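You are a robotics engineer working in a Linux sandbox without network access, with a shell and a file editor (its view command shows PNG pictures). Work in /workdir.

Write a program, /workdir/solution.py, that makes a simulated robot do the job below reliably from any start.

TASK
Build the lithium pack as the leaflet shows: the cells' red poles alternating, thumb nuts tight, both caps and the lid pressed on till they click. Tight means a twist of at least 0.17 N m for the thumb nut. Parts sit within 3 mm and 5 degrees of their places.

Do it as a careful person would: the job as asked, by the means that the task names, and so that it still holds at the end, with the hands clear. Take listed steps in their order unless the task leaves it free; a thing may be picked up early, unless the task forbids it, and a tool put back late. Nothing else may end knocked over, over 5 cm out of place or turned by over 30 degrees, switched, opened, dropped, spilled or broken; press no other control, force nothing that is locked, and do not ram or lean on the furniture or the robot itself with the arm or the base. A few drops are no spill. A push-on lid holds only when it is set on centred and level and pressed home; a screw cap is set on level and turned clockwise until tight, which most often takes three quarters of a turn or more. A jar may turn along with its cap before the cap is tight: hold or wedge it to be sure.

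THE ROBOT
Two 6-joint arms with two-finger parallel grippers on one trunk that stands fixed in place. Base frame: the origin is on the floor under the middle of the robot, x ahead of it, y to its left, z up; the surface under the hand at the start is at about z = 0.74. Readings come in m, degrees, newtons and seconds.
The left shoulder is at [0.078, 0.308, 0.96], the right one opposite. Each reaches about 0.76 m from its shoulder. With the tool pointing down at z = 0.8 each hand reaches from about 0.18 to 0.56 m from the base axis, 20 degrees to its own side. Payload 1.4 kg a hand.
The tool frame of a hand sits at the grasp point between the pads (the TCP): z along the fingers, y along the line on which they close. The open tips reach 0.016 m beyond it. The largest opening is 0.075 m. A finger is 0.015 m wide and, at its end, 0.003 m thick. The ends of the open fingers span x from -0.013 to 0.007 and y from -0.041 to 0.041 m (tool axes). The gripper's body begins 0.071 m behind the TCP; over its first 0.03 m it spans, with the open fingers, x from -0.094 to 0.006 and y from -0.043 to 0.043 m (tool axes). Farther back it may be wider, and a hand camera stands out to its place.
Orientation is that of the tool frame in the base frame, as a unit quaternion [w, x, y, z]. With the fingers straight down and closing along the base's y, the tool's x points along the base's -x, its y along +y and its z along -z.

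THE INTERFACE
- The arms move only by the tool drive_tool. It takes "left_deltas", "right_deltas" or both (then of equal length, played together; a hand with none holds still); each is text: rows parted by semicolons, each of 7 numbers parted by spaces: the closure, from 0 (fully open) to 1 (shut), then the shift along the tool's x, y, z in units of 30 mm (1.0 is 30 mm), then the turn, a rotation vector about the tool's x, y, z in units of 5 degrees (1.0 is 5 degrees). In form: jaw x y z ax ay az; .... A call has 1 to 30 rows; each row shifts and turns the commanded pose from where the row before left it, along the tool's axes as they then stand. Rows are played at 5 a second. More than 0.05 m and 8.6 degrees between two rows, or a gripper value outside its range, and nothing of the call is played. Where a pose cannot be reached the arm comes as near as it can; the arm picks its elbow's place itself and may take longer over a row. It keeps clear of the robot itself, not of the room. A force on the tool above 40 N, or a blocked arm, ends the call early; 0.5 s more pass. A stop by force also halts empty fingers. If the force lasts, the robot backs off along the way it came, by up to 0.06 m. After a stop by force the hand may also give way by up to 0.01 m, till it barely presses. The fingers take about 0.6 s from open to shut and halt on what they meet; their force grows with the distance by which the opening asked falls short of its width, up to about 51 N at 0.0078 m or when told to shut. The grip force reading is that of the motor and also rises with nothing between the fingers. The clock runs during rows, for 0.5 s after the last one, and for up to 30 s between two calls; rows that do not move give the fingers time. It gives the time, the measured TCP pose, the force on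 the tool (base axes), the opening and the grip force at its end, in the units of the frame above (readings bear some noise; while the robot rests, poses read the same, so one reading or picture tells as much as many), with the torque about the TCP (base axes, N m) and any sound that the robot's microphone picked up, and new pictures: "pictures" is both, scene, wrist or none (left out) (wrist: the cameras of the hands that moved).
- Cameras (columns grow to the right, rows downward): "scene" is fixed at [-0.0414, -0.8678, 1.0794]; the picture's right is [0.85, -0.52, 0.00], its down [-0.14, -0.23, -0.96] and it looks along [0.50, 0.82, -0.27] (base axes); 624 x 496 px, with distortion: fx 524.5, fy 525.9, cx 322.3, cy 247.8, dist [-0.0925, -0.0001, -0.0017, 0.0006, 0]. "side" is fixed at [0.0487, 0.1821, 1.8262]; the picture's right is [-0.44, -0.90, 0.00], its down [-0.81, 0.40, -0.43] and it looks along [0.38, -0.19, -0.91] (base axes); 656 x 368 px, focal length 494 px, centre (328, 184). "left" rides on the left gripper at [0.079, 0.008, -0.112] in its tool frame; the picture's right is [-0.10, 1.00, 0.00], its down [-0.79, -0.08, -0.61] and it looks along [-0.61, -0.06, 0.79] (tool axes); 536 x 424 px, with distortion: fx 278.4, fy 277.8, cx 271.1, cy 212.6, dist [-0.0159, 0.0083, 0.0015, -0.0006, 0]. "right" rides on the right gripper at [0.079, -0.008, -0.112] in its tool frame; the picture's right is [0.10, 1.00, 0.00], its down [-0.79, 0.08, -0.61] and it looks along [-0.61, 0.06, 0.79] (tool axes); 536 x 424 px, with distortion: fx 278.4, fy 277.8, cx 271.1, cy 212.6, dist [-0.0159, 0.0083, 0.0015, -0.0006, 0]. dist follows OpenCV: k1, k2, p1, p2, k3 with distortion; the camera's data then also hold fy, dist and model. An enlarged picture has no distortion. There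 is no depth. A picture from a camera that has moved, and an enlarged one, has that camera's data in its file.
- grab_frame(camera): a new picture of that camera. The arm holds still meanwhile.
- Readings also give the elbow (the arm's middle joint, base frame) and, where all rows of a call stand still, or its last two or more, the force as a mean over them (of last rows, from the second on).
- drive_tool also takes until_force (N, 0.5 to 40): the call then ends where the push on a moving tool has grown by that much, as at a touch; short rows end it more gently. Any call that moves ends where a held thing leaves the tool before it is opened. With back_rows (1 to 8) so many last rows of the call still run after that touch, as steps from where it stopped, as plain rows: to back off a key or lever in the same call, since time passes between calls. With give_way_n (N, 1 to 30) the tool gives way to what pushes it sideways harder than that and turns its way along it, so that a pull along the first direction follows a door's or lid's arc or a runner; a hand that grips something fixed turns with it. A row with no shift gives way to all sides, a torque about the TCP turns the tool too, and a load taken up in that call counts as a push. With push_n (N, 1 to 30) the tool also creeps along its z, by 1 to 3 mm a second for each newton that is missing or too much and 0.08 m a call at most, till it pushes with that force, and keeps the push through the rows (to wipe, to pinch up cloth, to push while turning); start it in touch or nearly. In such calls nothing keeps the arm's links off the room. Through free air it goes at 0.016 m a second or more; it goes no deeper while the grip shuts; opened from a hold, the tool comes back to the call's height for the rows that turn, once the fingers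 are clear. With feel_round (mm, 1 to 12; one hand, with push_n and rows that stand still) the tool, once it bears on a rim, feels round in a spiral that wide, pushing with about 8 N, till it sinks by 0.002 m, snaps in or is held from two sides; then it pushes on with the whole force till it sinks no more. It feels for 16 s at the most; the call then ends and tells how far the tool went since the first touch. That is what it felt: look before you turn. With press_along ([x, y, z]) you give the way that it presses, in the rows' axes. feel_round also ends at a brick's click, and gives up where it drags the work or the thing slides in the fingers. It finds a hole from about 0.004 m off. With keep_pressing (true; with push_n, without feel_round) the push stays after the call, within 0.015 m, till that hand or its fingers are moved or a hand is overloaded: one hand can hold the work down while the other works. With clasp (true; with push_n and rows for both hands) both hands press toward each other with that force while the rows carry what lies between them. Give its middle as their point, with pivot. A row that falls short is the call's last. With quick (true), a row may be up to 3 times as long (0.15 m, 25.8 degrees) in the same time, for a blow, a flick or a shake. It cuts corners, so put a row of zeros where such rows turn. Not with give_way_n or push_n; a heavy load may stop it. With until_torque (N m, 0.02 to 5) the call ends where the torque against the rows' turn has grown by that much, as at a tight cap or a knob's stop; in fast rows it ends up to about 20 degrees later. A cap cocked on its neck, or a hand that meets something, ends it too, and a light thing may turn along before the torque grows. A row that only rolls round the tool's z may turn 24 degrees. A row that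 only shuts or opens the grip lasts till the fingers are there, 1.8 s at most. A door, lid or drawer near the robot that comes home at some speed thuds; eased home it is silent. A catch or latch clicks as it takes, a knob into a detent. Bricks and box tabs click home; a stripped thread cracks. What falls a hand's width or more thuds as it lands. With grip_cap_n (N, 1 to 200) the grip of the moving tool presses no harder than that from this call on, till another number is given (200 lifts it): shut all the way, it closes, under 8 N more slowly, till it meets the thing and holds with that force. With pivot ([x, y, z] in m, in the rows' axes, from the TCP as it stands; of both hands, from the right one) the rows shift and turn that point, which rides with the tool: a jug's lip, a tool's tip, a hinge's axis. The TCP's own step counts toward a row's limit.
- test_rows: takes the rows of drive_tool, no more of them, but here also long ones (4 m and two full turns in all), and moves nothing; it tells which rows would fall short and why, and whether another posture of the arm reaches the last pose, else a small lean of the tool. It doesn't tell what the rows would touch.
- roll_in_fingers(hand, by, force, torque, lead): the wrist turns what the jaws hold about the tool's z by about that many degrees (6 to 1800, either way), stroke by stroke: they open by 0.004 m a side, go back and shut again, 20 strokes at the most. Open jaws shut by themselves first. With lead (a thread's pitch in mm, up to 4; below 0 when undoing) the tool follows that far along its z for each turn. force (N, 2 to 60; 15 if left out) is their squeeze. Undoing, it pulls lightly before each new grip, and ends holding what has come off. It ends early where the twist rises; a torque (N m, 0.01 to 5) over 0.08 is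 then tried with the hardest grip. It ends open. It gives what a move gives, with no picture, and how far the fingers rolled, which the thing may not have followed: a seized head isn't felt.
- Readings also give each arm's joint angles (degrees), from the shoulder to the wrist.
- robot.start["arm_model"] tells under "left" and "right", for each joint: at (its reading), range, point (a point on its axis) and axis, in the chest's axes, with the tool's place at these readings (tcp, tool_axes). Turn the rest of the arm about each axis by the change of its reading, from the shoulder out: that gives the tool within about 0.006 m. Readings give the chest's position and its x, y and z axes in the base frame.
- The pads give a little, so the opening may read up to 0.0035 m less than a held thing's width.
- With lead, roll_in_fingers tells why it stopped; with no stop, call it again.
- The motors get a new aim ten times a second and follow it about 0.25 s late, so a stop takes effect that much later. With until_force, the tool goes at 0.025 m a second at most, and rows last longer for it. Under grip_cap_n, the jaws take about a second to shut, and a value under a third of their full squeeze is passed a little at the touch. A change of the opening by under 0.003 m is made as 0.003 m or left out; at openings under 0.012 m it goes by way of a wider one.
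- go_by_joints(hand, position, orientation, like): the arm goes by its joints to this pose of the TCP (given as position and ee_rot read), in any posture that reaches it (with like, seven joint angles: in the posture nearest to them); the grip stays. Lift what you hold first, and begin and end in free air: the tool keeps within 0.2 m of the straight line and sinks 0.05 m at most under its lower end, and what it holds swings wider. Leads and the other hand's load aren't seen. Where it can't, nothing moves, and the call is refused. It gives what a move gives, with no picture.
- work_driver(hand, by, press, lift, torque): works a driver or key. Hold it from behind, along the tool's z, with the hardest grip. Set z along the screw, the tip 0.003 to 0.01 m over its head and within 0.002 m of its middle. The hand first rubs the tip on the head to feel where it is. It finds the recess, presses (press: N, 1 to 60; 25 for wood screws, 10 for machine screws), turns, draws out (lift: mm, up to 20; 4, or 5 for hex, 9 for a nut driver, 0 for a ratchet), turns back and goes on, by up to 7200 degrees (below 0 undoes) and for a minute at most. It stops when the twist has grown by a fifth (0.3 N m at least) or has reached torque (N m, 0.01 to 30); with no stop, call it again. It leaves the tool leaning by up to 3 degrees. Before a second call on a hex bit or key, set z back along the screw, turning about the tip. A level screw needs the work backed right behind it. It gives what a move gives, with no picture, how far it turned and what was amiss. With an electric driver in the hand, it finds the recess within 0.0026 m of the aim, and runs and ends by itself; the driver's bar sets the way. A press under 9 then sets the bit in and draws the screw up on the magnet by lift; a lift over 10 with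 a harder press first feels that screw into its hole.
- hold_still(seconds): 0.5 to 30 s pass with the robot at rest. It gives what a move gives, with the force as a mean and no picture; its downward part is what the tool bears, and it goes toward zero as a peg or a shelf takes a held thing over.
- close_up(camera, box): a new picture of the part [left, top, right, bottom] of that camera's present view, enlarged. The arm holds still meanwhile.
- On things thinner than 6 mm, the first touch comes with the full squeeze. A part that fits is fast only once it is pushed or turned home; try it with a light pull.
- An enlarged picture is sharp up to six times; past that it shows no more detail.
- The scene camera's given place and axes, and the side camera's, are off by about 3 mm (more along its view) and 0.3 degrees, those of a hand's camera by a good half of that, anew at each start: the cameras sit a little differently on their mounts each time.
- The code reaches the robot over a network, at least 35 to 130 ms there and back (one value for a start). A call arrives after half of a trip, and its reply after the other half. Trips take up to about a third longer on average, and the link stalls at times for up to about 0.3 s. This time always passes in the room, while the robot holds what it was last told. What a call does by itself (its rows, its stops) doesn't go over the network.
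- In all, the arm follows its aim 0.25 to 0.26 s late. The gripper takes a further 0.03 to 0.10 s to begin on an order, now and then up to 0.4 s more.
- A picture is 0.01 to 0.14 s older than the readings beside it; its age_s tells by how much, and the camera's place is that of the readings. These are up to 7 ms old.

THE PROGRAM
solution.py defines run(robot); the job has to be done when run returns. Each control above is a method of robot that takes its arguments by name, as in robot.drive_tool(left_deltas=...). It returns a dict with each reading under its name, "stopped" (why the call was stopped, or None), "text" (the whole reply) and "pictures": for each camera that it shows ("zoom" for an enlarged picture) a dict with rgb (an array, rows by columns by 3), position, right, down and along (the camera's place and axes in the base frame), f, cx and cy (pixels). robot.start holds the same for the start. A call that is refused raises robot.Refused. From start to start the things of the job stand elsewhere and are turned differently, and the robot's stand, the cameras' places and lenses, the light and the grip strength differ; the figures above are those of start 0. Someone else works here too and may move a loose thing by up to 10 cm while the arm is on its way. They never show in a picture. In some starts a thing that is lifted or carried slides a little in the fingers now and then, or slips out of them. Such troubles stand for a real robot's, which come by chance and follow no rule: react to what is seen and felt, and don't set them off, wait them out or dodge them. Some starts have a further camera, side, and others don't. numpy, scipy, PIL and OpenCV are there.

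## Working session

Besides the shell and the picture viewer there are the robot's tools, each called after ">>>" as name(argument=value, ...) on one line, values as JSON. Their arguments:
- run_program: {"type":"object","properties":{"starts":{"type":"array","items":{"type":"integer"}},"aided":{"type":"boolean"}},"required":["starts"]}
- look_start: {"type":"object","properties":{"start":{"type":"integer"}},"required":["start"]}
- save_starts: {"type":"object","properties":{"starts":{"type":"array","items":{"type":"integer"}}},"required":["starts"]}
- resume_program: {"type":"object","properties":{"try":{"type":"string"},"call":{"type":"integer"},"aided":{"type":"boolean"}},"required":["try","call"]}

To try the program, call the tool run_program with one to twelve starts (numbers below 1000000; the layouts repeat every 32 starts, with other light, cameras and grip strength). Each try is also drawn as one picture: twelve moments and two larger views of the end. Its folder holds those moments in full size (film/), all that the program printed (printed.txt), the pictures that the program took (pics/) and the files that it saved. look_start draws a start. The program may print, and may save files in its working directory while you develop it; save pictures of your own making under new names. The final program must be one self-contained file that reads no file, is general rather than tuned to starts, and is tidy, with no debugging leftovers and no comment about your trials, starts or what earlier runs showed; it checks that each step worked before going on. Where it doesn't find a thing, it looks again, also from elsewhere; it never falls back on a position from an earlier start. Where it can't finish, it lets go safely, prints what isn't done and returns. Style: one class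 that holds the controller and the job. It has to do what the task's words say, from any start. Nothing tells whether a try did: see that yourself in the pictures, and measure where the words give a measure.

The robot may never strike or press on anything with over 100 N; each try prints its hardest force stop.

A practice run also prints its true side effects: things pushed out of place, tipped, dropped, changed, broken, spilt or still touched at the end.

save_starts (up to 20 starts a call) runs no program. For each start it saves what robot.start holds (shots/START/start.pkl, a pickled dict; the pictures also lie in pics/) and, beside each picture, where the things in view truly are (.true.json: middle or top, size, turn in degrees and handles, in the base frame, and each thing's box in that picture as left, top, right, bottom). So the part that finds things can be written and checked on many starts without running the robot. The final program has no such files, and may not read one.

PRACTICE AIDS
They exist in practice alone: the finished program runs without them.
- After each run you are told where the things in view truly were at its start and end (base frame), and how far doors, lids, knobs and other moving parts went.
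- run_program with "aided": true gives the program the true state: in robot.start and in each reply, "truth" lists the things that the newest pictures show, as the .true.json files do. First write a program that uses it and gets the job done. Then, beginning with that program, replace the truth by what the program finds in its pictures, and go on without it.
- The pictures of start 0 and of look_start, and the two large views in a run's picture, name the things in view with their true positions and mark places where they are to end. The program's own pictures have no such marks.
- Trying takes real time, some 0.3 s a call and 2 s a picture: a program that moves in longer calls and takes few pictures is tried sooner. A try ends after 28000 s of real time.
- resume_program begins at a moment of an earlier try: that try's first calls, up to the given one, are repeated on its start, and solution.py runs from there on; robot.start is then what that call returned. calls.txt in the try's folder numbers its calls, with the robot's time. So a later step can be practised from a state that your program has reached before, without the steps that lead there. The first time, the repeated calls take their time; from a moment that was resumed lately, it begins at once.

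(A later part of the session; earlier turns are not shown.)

```bash
cd /workdir; cat src/10_head.py src/30_shapes.py; head -c 1500 src/20_colour.py; echo ...; tail -n 40 src/20_colour.py
```

```text
"""Builds the lithium pack of the leaflet, guided by the two hand cameras.

Every part has a solid model that is fitted to the edges in the pictures.  One Kalman
filter holds the parts' poses together with the arms' errors (joint offsets, sag, camera
mounts), so each picture tells both where the parts are and where the hand truly is.
The job is a list of transfers: choose a hand and a grasp, look, pick, line up, set down, check.
"""
from itertools import product
from types import SimpleNamespace as Record

import cv2
import numpy as np
from numpy.linalg import inv, norm, solve
from scipy.spatial.transform import Rotation

MM, DEG = 0.001, np.pi / 180
TABLE = 0.74
X, Y, Z = np.eye(3)


# ---------------------------------------------------------------- rigid motions

def rigid(shift=(0, 0, 0), turn=(0, 0, 0)):
    """4x4 poses from shifts and rotation vectors."""
    shift, turn = np.broadcast_arrays(np.asarray(shift, float), np.asarray(turn, float))
    pose = np.zeros(shift.shape[:-1] + (4, 4))
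    pose[..., :3, :3] = Rotation.from_rotvec(turn.reshape(-1, 3).copy()).as_matrix().reshape(shift.shape + (3,))
    pose[..., :3, 3], pose[..., 3, 3] = shift, 1
    return pose


def motion(step):
    return rigid(step[..., :3], step[..., 3:])


def twist(pose):
    """Shift and rotation vector of a pose; the inverse of motion()."""
    return np.r_[pose[:3, 3], Rotation.from_matrix(pose[:3, :3]).as_rotvec()]


def adjoint(pose):
    """Carries a small motion from a pose's own axes over to its parent's."""
    axes = pose[:3, :3]
    return np.block([[axes, np.cross(pose[:3, 3], axes.T).T], [0 * axes, axes]])


def apply(pose, points):
    return points @ np.swapaxes(pose[..., :3, :3], -1, -2) + pose[..., None, :3, 3]


def planar(x, y, z=0.0, yaw=0.0):
    return rigid(np.stack(np.broadcast_arrays(x, y, z), -1), np.multiply.outer(yaw, Z))


def scatter(*sigmas):
    """A covariance from six standard deviations, in mm and degrees."""
    return np.diag(np.square(np.array(sigmas) * np.repeat([MM, DEG], 3)))


# ---------------------------------------------------------------- the arm

DOWN = rigid(turn=np.pi * Y)
LINKS = [((0, 0, 0), Z), ((0.02, 0, 0), Y), ((0, 0, 0.264), Y), ((0.245, 0, 0.06), Y),
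         ((0, 0, -0.074), X), ((0, 0, 0), Z)]
AXES = np.array([axis for _, axis in LINKS])
FLANGE = DOWN @ rigid((0.044, 0, 0.1663))
LIMITS = np.array([[-140, -80, -68, -178, -80, -118], [140, 118, 85, -2, 80, 118]]) * DEG
STIFFNESS = np.array([80, 75, 70, 15, 11, 11])


def chain(base, joints):
    """The frames of the six joints and, last, of the tool."""
    frames = [rigid(base)]
    for k, (shift, axis) in enumerate(LINKS):
        frames.append(frames[-1] @ rigid(shift, joints[..., k, None] * axis))
    return np.stack(frames[1:] + [frames[-1] @ FLANGE], -3)


def joints_for(base, pose):
    """Joint angles for a tool pose; they leave LIMITS where it is out of reach."""
    wrist = pose @ inv(FLANGE)
    x, y, z = np.moveaxis(wrist[..., :3, 3] - base, -1, 0)
    swing = np.arctan2(y, x)
    ahead = np.cos(swing)[..., None] * wrist[..., 0, :3] + np.sin(swing)[..., None] * wrist[..., 1, :3]
    aside = np.cos(swing)[..., None] * wrist[..., 1, :3] - np.sin(swing)[..., None] * wrist[..., 0, :3]
    pitch = np.arctan2(ahead[..., 2], wrist[..., 2, 2])
    upper, fore, drop = norm(LINKS[2][0]), norm(LINKS[3][0]), norm(LINKS[4][0])
    out, up = np.hypot(x, y) - LINKS[1][0][0] + drop * np.sin(pitch), z + drop * np.cos(pitch)
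    span = np.hypot(out, up)
    shoulder = np.arctan2(out, up) - np.arccos(np.clip((upper**2 + span**2 - fore**2) / (2 * upper * span), -1, 1))
    elbow = (np.arccos(np.clip((span**2 - upper**2 - fore**2) / (2 * upper * fore), -1, 1))
             - np.arctan2(LINKS[3][0][0], LINKS[3][0][2]))
    return np.stack([swing, shoulder, elbow, pitch - shoulder - elbow, -np.arcsin(np.clip(aside[..., 2], -1, 1)),
                     np.arctan2(aside[..., 0], aside[..., 1])], -1)


def leeway(joints):
    """How far the nearest joint is from its end."""
    return np.minimum(joints - LIMITS[0], LIMITS[1] - joints).min(-1)


def torques(frames, point, weight):
    """What a weight at a point puts on each joint."""
    axes = (frames[..., :6, :3, :3] @ AXES[..., None])[..., 0]
    return -weight * np.cross(axes, point[..., None, :] - frames[..., :6, :3, 3])[..., 2]


def own_torques(frames):
    """What the arm's own weight puts on each joint."""
    at = frames[..., :3, 3]
    lumps = [((at[..., 1, :] + at[..., 2, :]) / 2, 8.8, 1), ((at[..., 2, :] + at[..., 3, :]) / 2, 6.9, 2),
             (at[..., 4, :] + 0.04 * frames[..., 4, :3, 0], 4.9, 3), (at[..., 5, :] - 0.065 * frames[..., 5, :3, 2], 8.8, 5)]
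    return sum(torques(frames, point, weight) * (np.arange(6) <= last) for point, weight, last in lumps)


# ---------------------------------------------------------------- shapes (mm; origin under the middle)

def prism(low, high, paint):
    """A convex solid between two polygons: corners, face planes, and edges with their two faces."""
    corners, n = np.vstack([low, high]) * MM, len(low)
    i, j = np.arange(n), np.roll(np.arange(n), -1)
    normals = np.vstack([np.cross(corners[j + n] - corners[i], corners[i + n] - corners[j]),
                         np.cross(corners[i], corners[j]).sum(0), np.cross(corners[i + n], corners[j + n]).sum(0)])
    middles = np.vstack([(corners[i] + corners[j] + corners[i + n] + corners[j + n]) / 4, corners[0], corners[n]])
    normals *= (np.sign(((middles - corners.mean(0)) * normals).sum(1)) / norm(normals, axis=1))[:, None]
    edges = np.vstack([np.c_[i, j, i, 0 * i + n], np.c_[i + n, j + n, i, 0 * i + n + 1], np.c_[j, j + n, j, i]])
    facets = np.vstack([np.c_[i, j, j + n, i], np.c_[i, j + n, i + n, i], np.c_[0 * i, i, j, 0 * i + n],
                        np.c_[0 * i + n, i + n, j + n, 0 * i + n + 1]])
    return Record(corners=corners, normals=normals, offsets=(middles * normals).sum(1), edges=edges,
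                  facets=facets, paint=PAINTS.index(paint))


def rectangle(x0, x1, y0, y1, z):
    return np.array([(x0, y0, z), (x1, y0, z), (x1, y1, z), (x0, y1, z)])


def block(dx, dy, z0, z1, paint, x=0, y=0, taper=0):
    return prism(*(rectangle(x - dx / 2 + t, x + dx / 2 - t, y - dy / 2 + t, y + dy / 2 - t, z)
                   for z, t in ((z0, 0), (z1, taper))), paint)


def drum(width, z0, z1, paint, x=0, y=0, taper=0, sides=24):
    angle = np.arange(sides) * 2 * np.pi / sides
    return prism(*(np.c_[x + r * np.cos(angle), y + r * np.sin(angle), 0 * angle + z]
                   for z, r in ((z0, width / 2), (z1, width / 2 - taper))), paint)


def assemble(solids):
    """Joins solids into one shape, so that all its corners and edges are handled at once."""
    first = np.cumsum([0] + [len(s.corners) for s in solids])
    faces = np.cumsum([0] + [len(s.normals) for s in solids])
    return Record(solids=solids, first=first[:-1], corners=np.vstack([s.corners for s in solids]),
                  normals=np.vstack([s.normals for s in solids]), offsets=np.concatenate([s.offsets for s in solids]),
                  edges=np.vstack([s.edges + [c, c, f, f] for s, c, f in zip(solids, first, faces)]))


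def skin(solids, count=90):
    """Points spread over the outer surface, as rows of place, normal, area and paint."""
    dice, rows = np.random.default_rng(0), []
    for paint in {s.paint for s in solids}:
        mine = [s for s in solids if s.paint == paint]
        facets = np.vstack([s.corners[s.facets[:, :3]] for s in mine])
        normals = np.vstack([s.normals[s.facets[:, 3]] for s in mine])
        areas = norm(np.cross(facets[:, 1] - facets[:, 0], facets[:, 2] - facets[:, 0]), axis=1) / 2
        tries = 20 * count
        pick = dice.choice(len(areas), tries, p=areas / areas.sum())
        points = (dice.dirichlet(np.ones(3), tries)[..., None] * facets[pick]).sum(1)
        off = points + 0.6 * MM * normals[pick]
        outer = np.flatnonzero(~np.any([(off @ s.normals.T < s.offsets).all(1) for s in solids], 0))
        area = areas.sum() * len(outer) / tries
        kept = outer[:int(np.clip(area / 1e-4, count / 3, 3 * count)) if len(solids) > 3 else 2 * count]
        rows.append(np.c_[points[kept], normals[pick[kept]], np.full((len(kept), 2), [area / len(kept), paint])])
    return np.vstack(rows)


def case_solids():
    solids = [block(188, 90, 3, 4, "dark")]
    for side in (-1, 1):
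        for dx, dy, x, y in ((195.2, 4, 0, side * 46.6), (4, 89.2, side * 95.6, 0)):
            solids += [block(dx, dy, 1.2, 67, "dark", x, y), block(dx, dy, 67, 68, "dark", x, y, taper=1)]
        solids += [block(203, 3.9, 54, 57.5, "dark", 0, side * 50.55), block(3.9, 97.2, 54, 57.5, "dark", side * 99.55)]
        for x in BAYS:
            solids += [block(37, 4.1, 3, 66.7, "dark", x, side * 42.55), block(37, 4.1, 66.7, 68, "dark", x, side * 42.55, 1.3)]
    for k, x in enumerate(BAYS):
        solids += [block(30, 0.5, 17.7, 45.7, ("red", "dark")[k % 2], x, -48.85), block(16.6, 0.1, 29.7, 33.7, "white", x, -49.15)]
        solids += [block(4, 0.1, 23.4, 40, "white", x, -49.16)] * (k % 2 == 0)
    return solids


def cell_solids():
    solids = [block(36, 80, 1.5, 100, "blue"), block(32, 75.6, 100, 100.5, "white")]
    for side, paint in ((-1, "red"), (1, "dark")):
        solids += [block(29.6, 26.7, 100.5, 102.5, paint, 0, side * 24.5), drum(17, 102.5, 105, "white", 0, side * 25),
                   drum(6, 105, 115, "white", 0, side * 25, sides=12)]
    return solids


def cap_solids(paint):
    return [drum(22, 0.8, 18.5, paint), drum(22, 18.5, 21, paint, taper=1), drum(20, 21, 22, paint, taper=2.5)]


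def gripper_solids(opening):
    """The fingers and the part of the body that the hand camera sees."""
    half, solids = opening / MM / 2, []
    for side in (-1, 1):
        cuts = [rectangle(back, front, side * (half + inner), side * (half + outer), z) for back, front, inner, outer, z in
                ((-7, 5.2, 0.4, 3.25, 15.65), (-30.7, 5.7, 1.15, 7.5, -11), (-73.7, 6, 4.9, 26.6, -58))]
        solids += [prism(cuts[0], cuts[1], "dark"), prism(cuts[1], cuts[2], "dark")]
    return solids + [block(106, max(2 * half + 52, 96), -125, -57, "dark", -45)]


BAYS = (-75, -25, 25, 75)
SOLIDS = {
    "case": case_solids(),
    "cell": cell_solids(),
    "rack": [block(168, 100, 0.5, 8, "brown")] + [block(6, 96, 8, 20, "brown", x + dx) for x in (-55, 0, 55) for dx in (-10, 10)],
    "lid": [block(79.4, 14.4, 87.3, 111, "green")] + [block(189.5, 0.3, 3.1, 19.1, "green", 0, y) for y in (-52.8, 52.8)],
    "spacer": [block(12, 88, 0, 62, "yellow")],
    "bar": [block(72.4, 20.3, 0.5, 2, "brown"), block(17, 20.5, 2, 12.5, "orange"), block(17, 20.5, 12.5, 14, "orange", taper=1.5)]
    + [drum(7, 2, 2.05, "table", x, sides=16) for x in (-25, 25)],
    "nut": [drum(15, 1, 13, "yellow"), drum(21.5, 13, 24, "yellow")],
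    "red cap": cap_solids("red"),
    "black cap": cap_solids("dark"),
    "body": [block(308, 900, 785, 835, "dark")],
}
# How a kind is first spotted: its telling paint, the place of that patch and the patch's radius.
SIGNS = {"case": ("dark", (0, 0, 40), 50), "cell": ("red", (0, -24.5, 102.5), 14), "rack": ("yellow", (0, 0, 50), 50),
         "lid": ("green", (0, 0, 100), 22), "spacer": ("yellow", (0, 0, 35), 30), "bar": ("orange", (0, 0, 10), 10),
         "nut": ("yellow", (0, 0, 16), 11), "red cap": ("red", (0, 0, 12), 11), "black cap": ("dark", (0, 0, 12), 11)}
# What stands in the way of a hand: boxes of length, width, foot, top, x and y.
BOXES = {
    "case": [(203, 12, 0, 68, 0, y) for y in (-46.5, 46.5)] + [(8, 105, 0, 68, x, 0) for x in (-97.5, 97.5)],
    "cell": [(36, 80, 0, 104, 0, 0)] + [(6, 6, 104, 115, 0, y) for y in (-25, 25)],
    "rack": [(168, 100, 0, 20, 0, 0)],
    "lid": [(205, 107, 0, 87, 0, 0), (80, 14, 87, 111, 0, 0)],
    "spacer": [(12, 88, 0, 62, 0, 0)],
    "bar": [(72, 20, 0, 2, 0, 0), (17, 20, 2, 14, 0, 0)],
    "nut": [(20, 20, 0, 24, 0, 0)],
    "red cap": [(20, 20, 0, 22, 0, 0)],
    "black cap": [(20, 20, 0, 22, 0, 0)],
    "body": [(314, 910, 530, 840, 0, 0), (120, 120, 700, 1700, 0, 0)] + [(120, 120, 800, 1400, 60, y) for y in (-300, 300)],
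}
ROUND = ("nut", "red cap", "black cap")
SMALL = ROUND + ("bar",)


def hand_balls(opening):
    """The hand as balls in the tool frame: rows of centre and radius."""
    half, balls = opening / MM / 2, []
    for z, back, thick in ((14, -7, 3.5), (8, -12, 4), (0, -19, 5), (-10, -28, 7), (-22, -39, 12), (-36, -52, 17), (-52, -68, 24)):
        for x in np.linspace(6 - thick / 2, back + thick / 2, 3 if z > -5 else 4):
            balls += [(x, side * (half + thick / 2), z, thick / 2) for side in (-1, 1)]
    wide = max(half + 12, 32)
    balls += [(x, y, -80, 16) for x in (-80, -55, -30, -8) for y in np.linspace(-wide, wide, 4)]
    balls += [(-44, 0, z, 36) for z in (-115, -150, -185)] + [(x, 0, -125, 8) for x in (10, 30, 50, 70)] + [(90, 0, -122, 22)]
    return np.array(balls) * MM


def box_balls(boxes):
    """A held thing as points along the edges of its boxes."""
    points = []
    for dx, dy, z0, z1, x, y in boxes:
        steps = [np.linspace(a, b, int((b - a) / 25) + 2) for a, b in ((x - dx / 2, x + dx / 2), (y - dy / 2, y + dy / 2), (z0, z1))]
        points += [(*p, 0) for p in product(*steps) if sum(v in (s[0], s[-1]) for v, s in zip(p, steps)) >= 2]
    return np.array(points) * MM


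# ---------------------------------------------------------------- colours

# Paints as mixtures over (log red/green, log blue/green, log brightness), relative to the table: mean, spread.
COLOURS = {
    "table": [(0.00, 0.00, 0.00, 0.022, 0.03, 0.19), (0.04, -0.04, -0.32, 0.025, 0.035, 0.23)],
    "blue": [(-0.06, 0.21, -0.08, 0.04, 0.045, 0.2), (-0.18, 0.37, -0.17, 0.06, 0.06, 0.26), (-0.37, 0.53, -0.19, 0.08, 0.07, 0.26)],
    "red": [(0.35, 0.11, 0.08, 0.12, 0.035, 0.16), (0.85, 0.12, -0.05, 0.2, 0.05, 0.18), (0.70, 0.00, -0.53, 0.16, 0.05, 0.2)],
    "dark": [(0.02, 0.01, -1.25, 0.03, 0.05, 0.26), (-0.02, 0.12, -0.86, 0.03, 0.045, 0.27), (-0.02, 0.13, -0.45, 0.03, 0.04, 0.2)],
    "yellow": [(0.17, -0.55, -0.29, 0.05, 0.08, 0.23), (0.15, -0.38, -0.35, 0.035, 0.07, 0.23), (0.03, -0.31, 0.05, 0.035, 0.08, 0.19)],
    "brown": [(0.36, -0.20, -0.28, 0.06, 0.035, 0.27), (0.47, -0.25, -0.54, 0.06, 0.04, 0.2), (0.20, -0.16, -0.25, 0.04, 0.045, 0.3)],
    "orange": [(0.62, -0.47, -0.19, 0.05, 0.06, 0.28), (0.53, -0.39, 0.04, 0.05, 0.07, 0.18)],
    "white": [(-0.04, 0.10, 0.25, 0.022, 0.03, 0.17), (0.00, 0.09, -0.12, 0.03, 0.03, 0.22)],
    "green": [(-0.18, 0.02, -0.61, 0.05, 0.06, 0.28), (-0.59, 0.02, -0.41, 0.14, 0.04, 0.2), (-0.44, -0.04, -0.81, 0.15, 0.04, 0.18)],
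}
PAINTS = list(COLOURS)
LEVELS, DIMMEST, BRIGHTEST = 64, np.log(0.08), np.log(2.4)


def colour_table():
    """For each quantised colour, how well each paint explains it (0 to 1)."""
    level = DIMMEST + (np.ar...

# Paints as mixtures over (log red/green, log blue/green, log brightness), relative to the table: mean, spread.
COLOURS = {
    "table": [(0.00, 0.00, 0.00, 0.022, 0.03, 0.19), (0.04, -0.04, -0.32, 0.025, 0.035, 0.23)],
    "blue": [(-0.06, 0.21, -0.08, 0.04, 0.045, 0.2), (-0.18, 0.37, -0.17, 0.06, 0.06, 0.26), (-0.37, 0.53, -0.19, 0.08, 0.07, 0.26)],
    "red": [(0.35, 0.11, 0.08, 0.12, 0.035, 0.16), (0.85, 0.12, -0.05, 0.2, 0.05, 0.18), (0.70, 0.00, -0.53, 0.16, 0.05, 0.2)],
    "dark": [(0.02, 0.01, -1.25, 0.03, 0.05, 0.26), (-0.02, 0.12, -0.86, 0.03, 0.045, 0.27), (-0.02, 0.13, -0.45, 0.03, 0.04, 0.2)],
    "yellow": [(0.17, -0.55, -0.29, 0.05, 0.08, 0.23), (0.15, -0.38, -0.35, 0.035, 0.07, 0.23), (0.03, -0.31, 0.05, 0.035, 0.08, 0.19)],
    "brown": [(0.36, -0.20, -0.28, 0.06, 0.035, 0.27), (0.47, -0.25, -0.54, 0.06, 0.04, 0.2), (0.20, -0.16, -0.25, 0.04, 0.045, 0.3)],
    "orange": [(0.62, -0.47, -0.19, 0.05, 0.06, 0.28), (0.53, -0.39, 0.04, 0.05, 0.07, 0.18)],
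    "white": [(-0.04, 0.10, 0.25, 0.022, 0.03, 0.17), (0.00, 0.09, -0.12, 0.03, 0.03, 0.22)],
    "green": [(-0.18, 0.02, -0.61, 0.05, 0.06, 0.28), (-0.59, 0.02, -0.41, 0.14, 0.04, 0.2), (-0.44, -0.04, -0.81, 0.15, 0.04, 0.18)],
}
PAINTS = list(COLOURS)
LEVELS, DIMMEST, BRIGHTEST = 64, np.log(0.08), np.log(2.4)


def colour_table():
    """For each quantised colour, how well each paint explains it (0 to 1)."""
    level = DIMMEST + (np.arange(LEVELS, dtype=np.float32) + 0.5) / LEVELS * (BRIGHTEST - DIMMEST)
    red, green, blue = (axis.ravel() for axis in np.meshgrid(level, level, level, indexing="ij"))
    features = np.c_[red - green, blue - green, np.maximum(np.maximum(red, green), blue)].astype(np.float32)
    odds = np.zeros((len(features), len(PAINTS)), np.float32)
    for k, paint in enumerate(PAINTS):
        for mean, spread in np.float32(COLOURS[paint]).reshape(-1, 2, 3):
            odds[:, k] += (1 + np.square((features - mean) / spread).sum(1) / 5) ** -4 / spread.prod()
    return (odds / (odds.max(1, keepdims=True) + 1)) ** 0.7


LIKENESS = colour_table()


def shades(rgb, table_colour):
    """Each pixel's row in LIKENESS."""
    level = np.log(np.arange(256)[:, None] / table_colour + np.exp(DIMMEST))
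    level = np.clip((level - DIMMEST) / (BRIGHTEST - DIMMEST) * LEVELS, 0, LEVELS - 1).astype(np.int32)
    smooth = cv2.GaussianBlur(rgb, (0, 0), 0.7)
    return (level[smooth[..., 0], 0] * LEVELS + level[smooth[..., 1], 1]) * LEVELS + level[smooth[..., 2], 2]
```

```bash
cd /workdir; cat src/40_picture.py; cat src/70_motion.py src/90_run.py
```

```text
# ---------------------------------------------------------------- pictures

def project(lens, points):
    return points[..., :2] / np.maximum(points[..., 2:], 1e-3) * lens[:2] + lens[2:]


def pick(image, pixels):
    """An image's values at the nearest pixels, and which of them lie inside it."""
    column, row = np.moveaxis(np.rint(np.clip(pixels, -9, 9999)).astype(np.int32), -1, 0)
    height, width = image.shape[:2]
    inside = (column >= 0) & (column < width) & (row >= 0) & (row < height)
    return image[np.clip(row, 0, height - 1), np.clip(column, 0, width - 1)], inside


def render(lens, window, items, scale=1):
    """Casts rays at (shape, pose) items: owner, paint and inverse depth of each pixel of a window."""
    lens, (low, high) = lens * scale, np.ceil(np.multiply(window, scale)).astype(int)
    size = tuple(high - low)[::-1]
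    scene = Record(low=low, scale=scale, owner=np.full(size, -1, np.int8), paint=np.zeros(size, np.int8), near=np.zeros(size, np.float32))
    columns, rows = (((np.arange(low[k], high[k]) - lens[2 + k]) / lens[k]).astype(np.float32) for k in (0, 1))
    for number, (shape, pose) in enumerate(items):
        pixels = np.clip(project(lens, apply(pose, shape.corners)) - low, -1, 9999)
        starts = np.maximum(np.minimum.reduceat(pixels, shape.first).astype(int), 0)
        ends = np.minimum(np.maximum.reduceat(pixels, shape.first).astype(int) + 1, high - low)
        for k in np.flatnonzero((ends > starts).all(1)):
            solid, (x0, y0), (x1, y1) = shape.solids[k], starts[k], ends[k]
            normals = solid.normals @ pose[:3, :3].T
            offsets = solid.offsets + normals @ pose[:3, 3] + 1e-9
            slopes = (normals / offsets[:, None]).astype(np.float32)[..., None, None]
            near = slopes[:, 0] * columns[x0:x1] + (slopes[:, 1] * rows[y0:y1, None] + slopes[:, 2])
            enter, leave = near[offsets < 0].min(0, initial=1e3), near[offsets > 0].max(0, initial=0)
            box = np.s_[y0:y1, x0:x1]
            hit = (enter >= leave) & (enter > scene.near[box])
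            scene.near[box][hit], scene.owner[box][hit], scene.paint[box][hit] = enter[hit], number, solid.paint
    return scene


def outline(view, shape, pose, scene, blocked, reach):
    """Points on a shape's visible edges, with their normals in the picture and the paints on both sides.

    The shape is the scene's first item.  A point is sharp where the paint changes across it."""
    facing = shape.normals @ inv(pose)[:3, 3] > shape.offsets
    left, right = facing[shape.edges[:, 2]], facing[shape.edges[:, 3]]
    crease = (shape.normals[shape.edges[:, 2]] * shape.normals[shape.edges[:, 3]]).sum(1) < 0.85
    edges = shape.edges[(left != right) | (left & crease)]
    pixels = project(view.lens, apply(pose, shape.corners))
    along = pixels[edges[:, 1]] - pixels[edges[:, 0]]
    length = norm(along, axis=1) + 1e-9
    counts = np.clip(np.rint(length / 5), 1, 100).astype(int) * (length > 1)
    which = np.repeat(np.arange(len(edges)), counts)
    share = ((np.arange(len(which)) - np.repeat(np.cumsum(counts) - counts, counts) + 0.5) / counts[which])[:, None]
    points = shape.corners[edges[which, 0]] * (1 - share) + shape.corners[edges[which, 1]] * share
    normals = along[which, ::-1] * [-1, 1] / length[which, None]
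    seen = apply(pose, points)
    pixels = project(view.lens, seen)[:, None]
    across = (pixels + SIDES[:, None] * max(1, reach / 8) * normals[:, None]) * scene.scale - scene.low
    beside = pixels * scene.scale - scene.low + [[-1.1], [1.1]] * normals[:, None]
    paints, inside = pick(scene.paint, across)
    sharp = np.ptp(pick(scene.paint, beside)[0], axis=1) > 0
    keep = (inside.all(1) & (pick(scene.owner, beside)[0] == 0).any(1) & (sharp | (np.ptp(paints[:, 2:6], axis=1) == 0))
            & (pick(scene.near, beside)[0].min(1) * (seen[:, 2] * (1 - 1.5 / scene.scale / view.lens[0]) - 0.4 * MM) < 1)
            & ~pick(blocked, pixels + [[-reach - 1], [0], [reach + 1]] * normals[:, None])[0].any(1))
    return Record(points=points[keep], normals=normals[keep], paints=paints[keep], sharp=sharp[keep])


SIDES = np.array([-4.3, -3.3, -2.3, -1.3, 1.3, 2.3, 3.3, 4.3])
NEARNESS = np.array([0.15, 0.25, 0.3, 0.3])


def find_edges(view, marks, pose, reach):
    """Where the picture's edge lies along each normal (pixels), and whether one was found.

    The paints choose the edge, and the steepest change of colour near it gives its exact place."""
    pixels, normals = project(view.lens, apply(pose, marks.points))[:, None], marks.normals[:, None]
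    step = max(1, reach / 8)
    half = int(np.ceil(reach / step))
    profile = pick(view.shades, pixels + np.arange(-half - 4, half + 5)[:, None] * step * normals)[0]
    profile = profile[:, np.arange(2 * half + 1)[:, None] + np.rint(SIDES).astype(int) + 4]
    likeness = LIKENESS[profile, marks.paints[:, None]]
    inner = np.maximum(marks.paints[:, 3], marks.paints[:, 4])[:, None, None]
    likeness = np.where(marks.paints[:, None] == 0, (likeness + 1 - LIKENESS[profile, inner]) / 2, likeness)
    merit = (likeness[..., :4] @ NEARNESS) * (likeness[..., 4:] @ NEARNESS[::-1]) * (1 - np.linspace(-0.5, 0.5, 2 * half + 1)**2)
    chosen = marks.sharp & (merit.max(1) > 0.25)
    found, shift = chosen | (reach < 4), chosen * (merit.argmax(1) - half) * step
    fine = np.arange(-4, 4.1, 0.5)
    line = pixels + (shift[:, None] + fine * step)[..., None] * normals
    colours = sum(cv2.remap(view.rgb, (line + side * normals[..., ::-1] * [1, -1]).astype(np.float32), None,
                            cv2.INTER_LINEAR, borderMode=cv2.BORDER_REPLICATE) for side in (-1.5, -0.5, 0.5, 1.5)) / 4
    slope, fine = norm(colours[:, 2:] - colours[:, :-2], axis=2), fine[1:-1]
    row, peak = np.arange(len(slope)), (slope * np.exp(-fine**2 / 12))[:, 1:-1].argmax(1) + 1
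    for _ in range(2):
        peak = np.clip(peak + np.sign(slope[row, peak + 1] - slope[row, peak - 1]).astype(int)
                       * (slope[row, peak] < np.maximum(slope[row, peak + 1], slope[row, peak - 1])), 1, len(fine) - 2)
    before, top, after = slope[row, peak - 1], slope[row, peak], slope[row, peak + 1]
    found &= (top >= before) & (top >= after) & (top > np.where(marks.sharp, 9, 4))
    shift = shift + step * (fine[peak] + 0.25 * (before - after) / np.minimum(before - 2 * top + after, -1e-6))
    return shift + (pixels * normals).sum((1, 2)), found


def agreement(view, points, poses, blocked):
    """How many pixels a thing explains at each pose, less those it contradicts, and how many it covers."""
    seen = apply(poses, points[:, :3])
    eyes = -(poses[..., None, :3, 3] @ poses[..., :3, :3])[..., 0, :]
    facing = np.maximum(eyes @ points[:, 3:6].T - (points[:, :3] * points[:, 3:6]).sum(1), 0)
    shade, inside = pick(np.where(blocked, -1, view.shades), project(view.lens, seen))
    area = facing * points[:, 6] * view.lens[0]**2 / np.maximum(seen[..., 2], 0.03)**3
    covered = area * (inside & (shade >= 0))
    return (covered * (LIKENESS[shade, points[:, 7].astype(int)] - 0.4)).sum(-1), covered.sum(-1), area.sum(-1)


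def best_step(merit, spread, count=500):
    """The small motion of most merit, by ever narrower random sampling within a covariance."""
    dice = np.random.default_rng(0)
    values, vectors = np.linalg.eigh(spread)
    basis, best = vectors * np.sqrt(np.maximum(values, 0)), np.zeros((1, 6))
    for width in (1, 0.35, 0.15, 0.07, 0.03):
        tries = np.vstack([best, best[dice.integers(len(best), size=count)] + width * dice.normal(size=(count, 6))])
        scores = merit(tries @ basis.T)
        best, count = tries[np.argsort(-scores + 0.004 * abs(scores) * np.square(tries).sum(1))[:12]], 160
    return basis @ best[0]


    # ------------------------------------------------------------ moving

    @staticmethod
    def viewpoint(hand, x, y, z, yaw, tilt):
        return planar(x, y * hand.side, z, yaw * DEG * hand.side) @ rigid(turn=-tilt * DEG * Y) @ DOWN

    def reach(self, hand, poses):
        """The joint readings at which the tool truly has these poses."""
        joints = joints_for(hand.base, inv(self.stand(hand)) @ poses)
        return joints - self.bend(hand, joints - hand.errors[OFFSETS])

    def tool_at(self, hand, joints):
        return self.stand(hand) @ chain(hand.base, joints + self.bend(hand, joints))[..., 6, :, :]

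    def note(self, hand, reply):
        hand.opening = reply[hand.name + "_opening"]
        self.joints_now(hand, joints_for(hand.base, self.reading(reply, hand.name)))
        return reply

    def drive(self, hand, steps, **options):
        """Plays small motions of the commanded pose as rows."""
        units = np.repeat([30 * MM, 5 * DEG], 3)
        for first in range(0, len(steps), 30):
            rows = ";".join(" ".join(f"{v:.5f}" for v in [hand.jaw, *(step / units)]) for step in steps[first:first + 30])
            reply = self.note(hand, self.robot.drive_tool(**{hand.name + "_deltas": rows}, **options))
            if reply["stopped"]:
                self.give_in(hand)
                raise RuntimeError(f"the {hand.name} hand was stopped: {reply['stopped']}")
            for step in steps[first:first + 30]:
                hand.aim = hand.aim @ motion(step)
        return reply

    @staticmethod
    def give_in(hand):
        """Takes the hand's present pose for the commanded one."""
        hand.aim, hand.wanted, hand.trim = chain(hand.base, hand.joints)[6], hand.joints, np.zeros(6)

    def follow(self, hand, path, pace=0.04, **options):
        """Moves through joint angles, aiming off by what the load and friction hold the soft joints back."""
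        path = np.atleast_2d(path)
        aims = np.clip(path + hand.trim - self.loads(hand, path)[1] / STIFFNESS, *(LIMITS + [[0.3 * DEG], [-0.3 * DEG]]))
        fine = self.between(np.vstack([joints_for(hand.base, hand.aim), aims]), 2 * DEG)
        poses = chain(hand.base, fine)[:, 6]
        turns = Rotation.from_matrix((inv(poses[:-1]) @ poses[1:])[:, :3, :3]).magnitude()
        rows = np.r_[0, np.cumsum(np.maximum(norm(np.diff(poses[:, :3, 3], axis=0), axis=1) / pace, turns / (8.2 * DEG)) + 1e-9)]
        share = np.linspace(0, 1, int(1.25 * rows[-1]) + 2)[1:]
        share -= 0.24 * np.sin(2 * np.pi * share) / (2 * np.pi)
        poses = chain(hand.base, np.stack([np.interp(share * rows[-1], rows, column) for column in fine.T], 1))[:, 6]
        hand.wanted = path[-1]
        return self.drive(hand, [twist(step) for step in inv(np.r_[[hand.aim], poses[:-1]]) @ poses], **options)

    @staticmethod
    def between(corners, gap):
        """A line through joint angles, filled in."""
        return np.vstack([corners[:1]] + [np.linspace(a, b, int(abs(b - a).max() / gap) + 2)[1:] for a, b in zip(corners, corners[1:])])

    def clearance(self, tools, opening, held=None, skip=()):
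        """The least gap round the hand at each tool pose; held is a kind and its pose in the tool."""
        balls = hand_balls(opening)
        if held:
            points = box_balls(BOXES[held[0]])
            balls = np.vstack([balls, np.c_[apply(held[1], points[:, :3]), points[:, 3]]])
        points = apply(tools, balls[:, :3])
        gaps = points[..., 2] - TABLE
        boxes = []
        for thing in self.others() + [self.body]:
            if thing not in skip and thing.parent not in self.hands:
                boxes += [(self.world(thing) @ rigid(np.array([x, y, (z0 + z1) / 2]) * MM), np.array([dx, dy, z1 - z0]) * MM / 2)
                          for dx, dy, z0, z1, x, y in BOXES[thing.kind]]
        low, high = points.min((0, 1)) - 0.06, points.max((0, 1)) + 0.06
        for pose, half in boxes:
            extent = abs(pose[:3, :3]) @ half
            if (pose[:3, 3] + extent > low).all() and (pose[:3, 3] - extent < high).all():
                out = abs((points - pose[:3, 3]) @ pose[:3, :3]) - half
                gaps = np.minimum(gaps, norm(np.maximum(out, 0), axis=-1) + np.minimum(out.max(-1), 0))
        return (gaps - balls[:, 3]).min(-1)

    def route(self, hand, goal):
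        """A clear way to the goal's joint angles: straight if it can be, else over or round things."""
        ends, dice = np.array([hand.wanted, goal]), np.random.default_rng(0)
        held = hand.held and (hand.held.kind, hand.held.pose)
        opening = hand.opening if held else max(hand.opening, 0.075 * (1 - hand.jaw))
        tools = self.tool_at(hand, ends)
        room = self.clearance(tools, opening, held)
        inward = (hand.base - tools[:, :3, 3]) * [1, 1, 0]
        inward /= norm(inward, axis=1)[:, None]
        detours = [up * Z + back * inward for up, back in sorted(product((0, 0.02, 0.04, 0.07, 0.1, 0.14, 0.19), (0, 0.05, 0.1)), key=sum)]
        detours += [dice.normal(0.06 * Z, 0.05, (2, 3)) for _ in range(40)]
        best = (-np.inf, None)
        for detour in detours:
            vias = np.clip(self.reach(hand, rigid(detour) @ tools), *(LIMITS + [[3 * DEG], [-3 * DEG]]))
            path = self.between([ends[0], *vias, ends[1]], 2.5 * DEG)
            poses = self.tool_at(hand, path)
            away = norm(poses[:, None, :3, 3] - tools[:, :3, 3], axis=2)
            spare = (self.clearance(poses, opening, held) - np.minimum(0.018, (room - 0.003 + 0.12 * away).min(1))).min()
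            if spare > 0:
                return path
            best = max(best, (spare, path), key=lambda option: option[0])
        if best[0] < -0.008:
            raise RuntimeError(f"no clear way for the {hand.name} hand")
        return best[1]

    def travel(self, hand, pose):
        goal = np.clip(self.reach(hand, pose), *(LIMITS + [[DEG], [-DEG]]))
        path = self.route(hand, goal)
        hand.trim = np.zeros(6)
        return self.follow(hand, path, 0.03 if hand.held else 0.045)

    def park(self, hand):
        pose = self.viewpoint(hand, *PARKED)
        if norm(hand.pose[:3, 3] - pose[:3, 3]) > 0.03:
            self.travel(hand, pose)


def run(robot):
    PackBuilder(robot).build()
```

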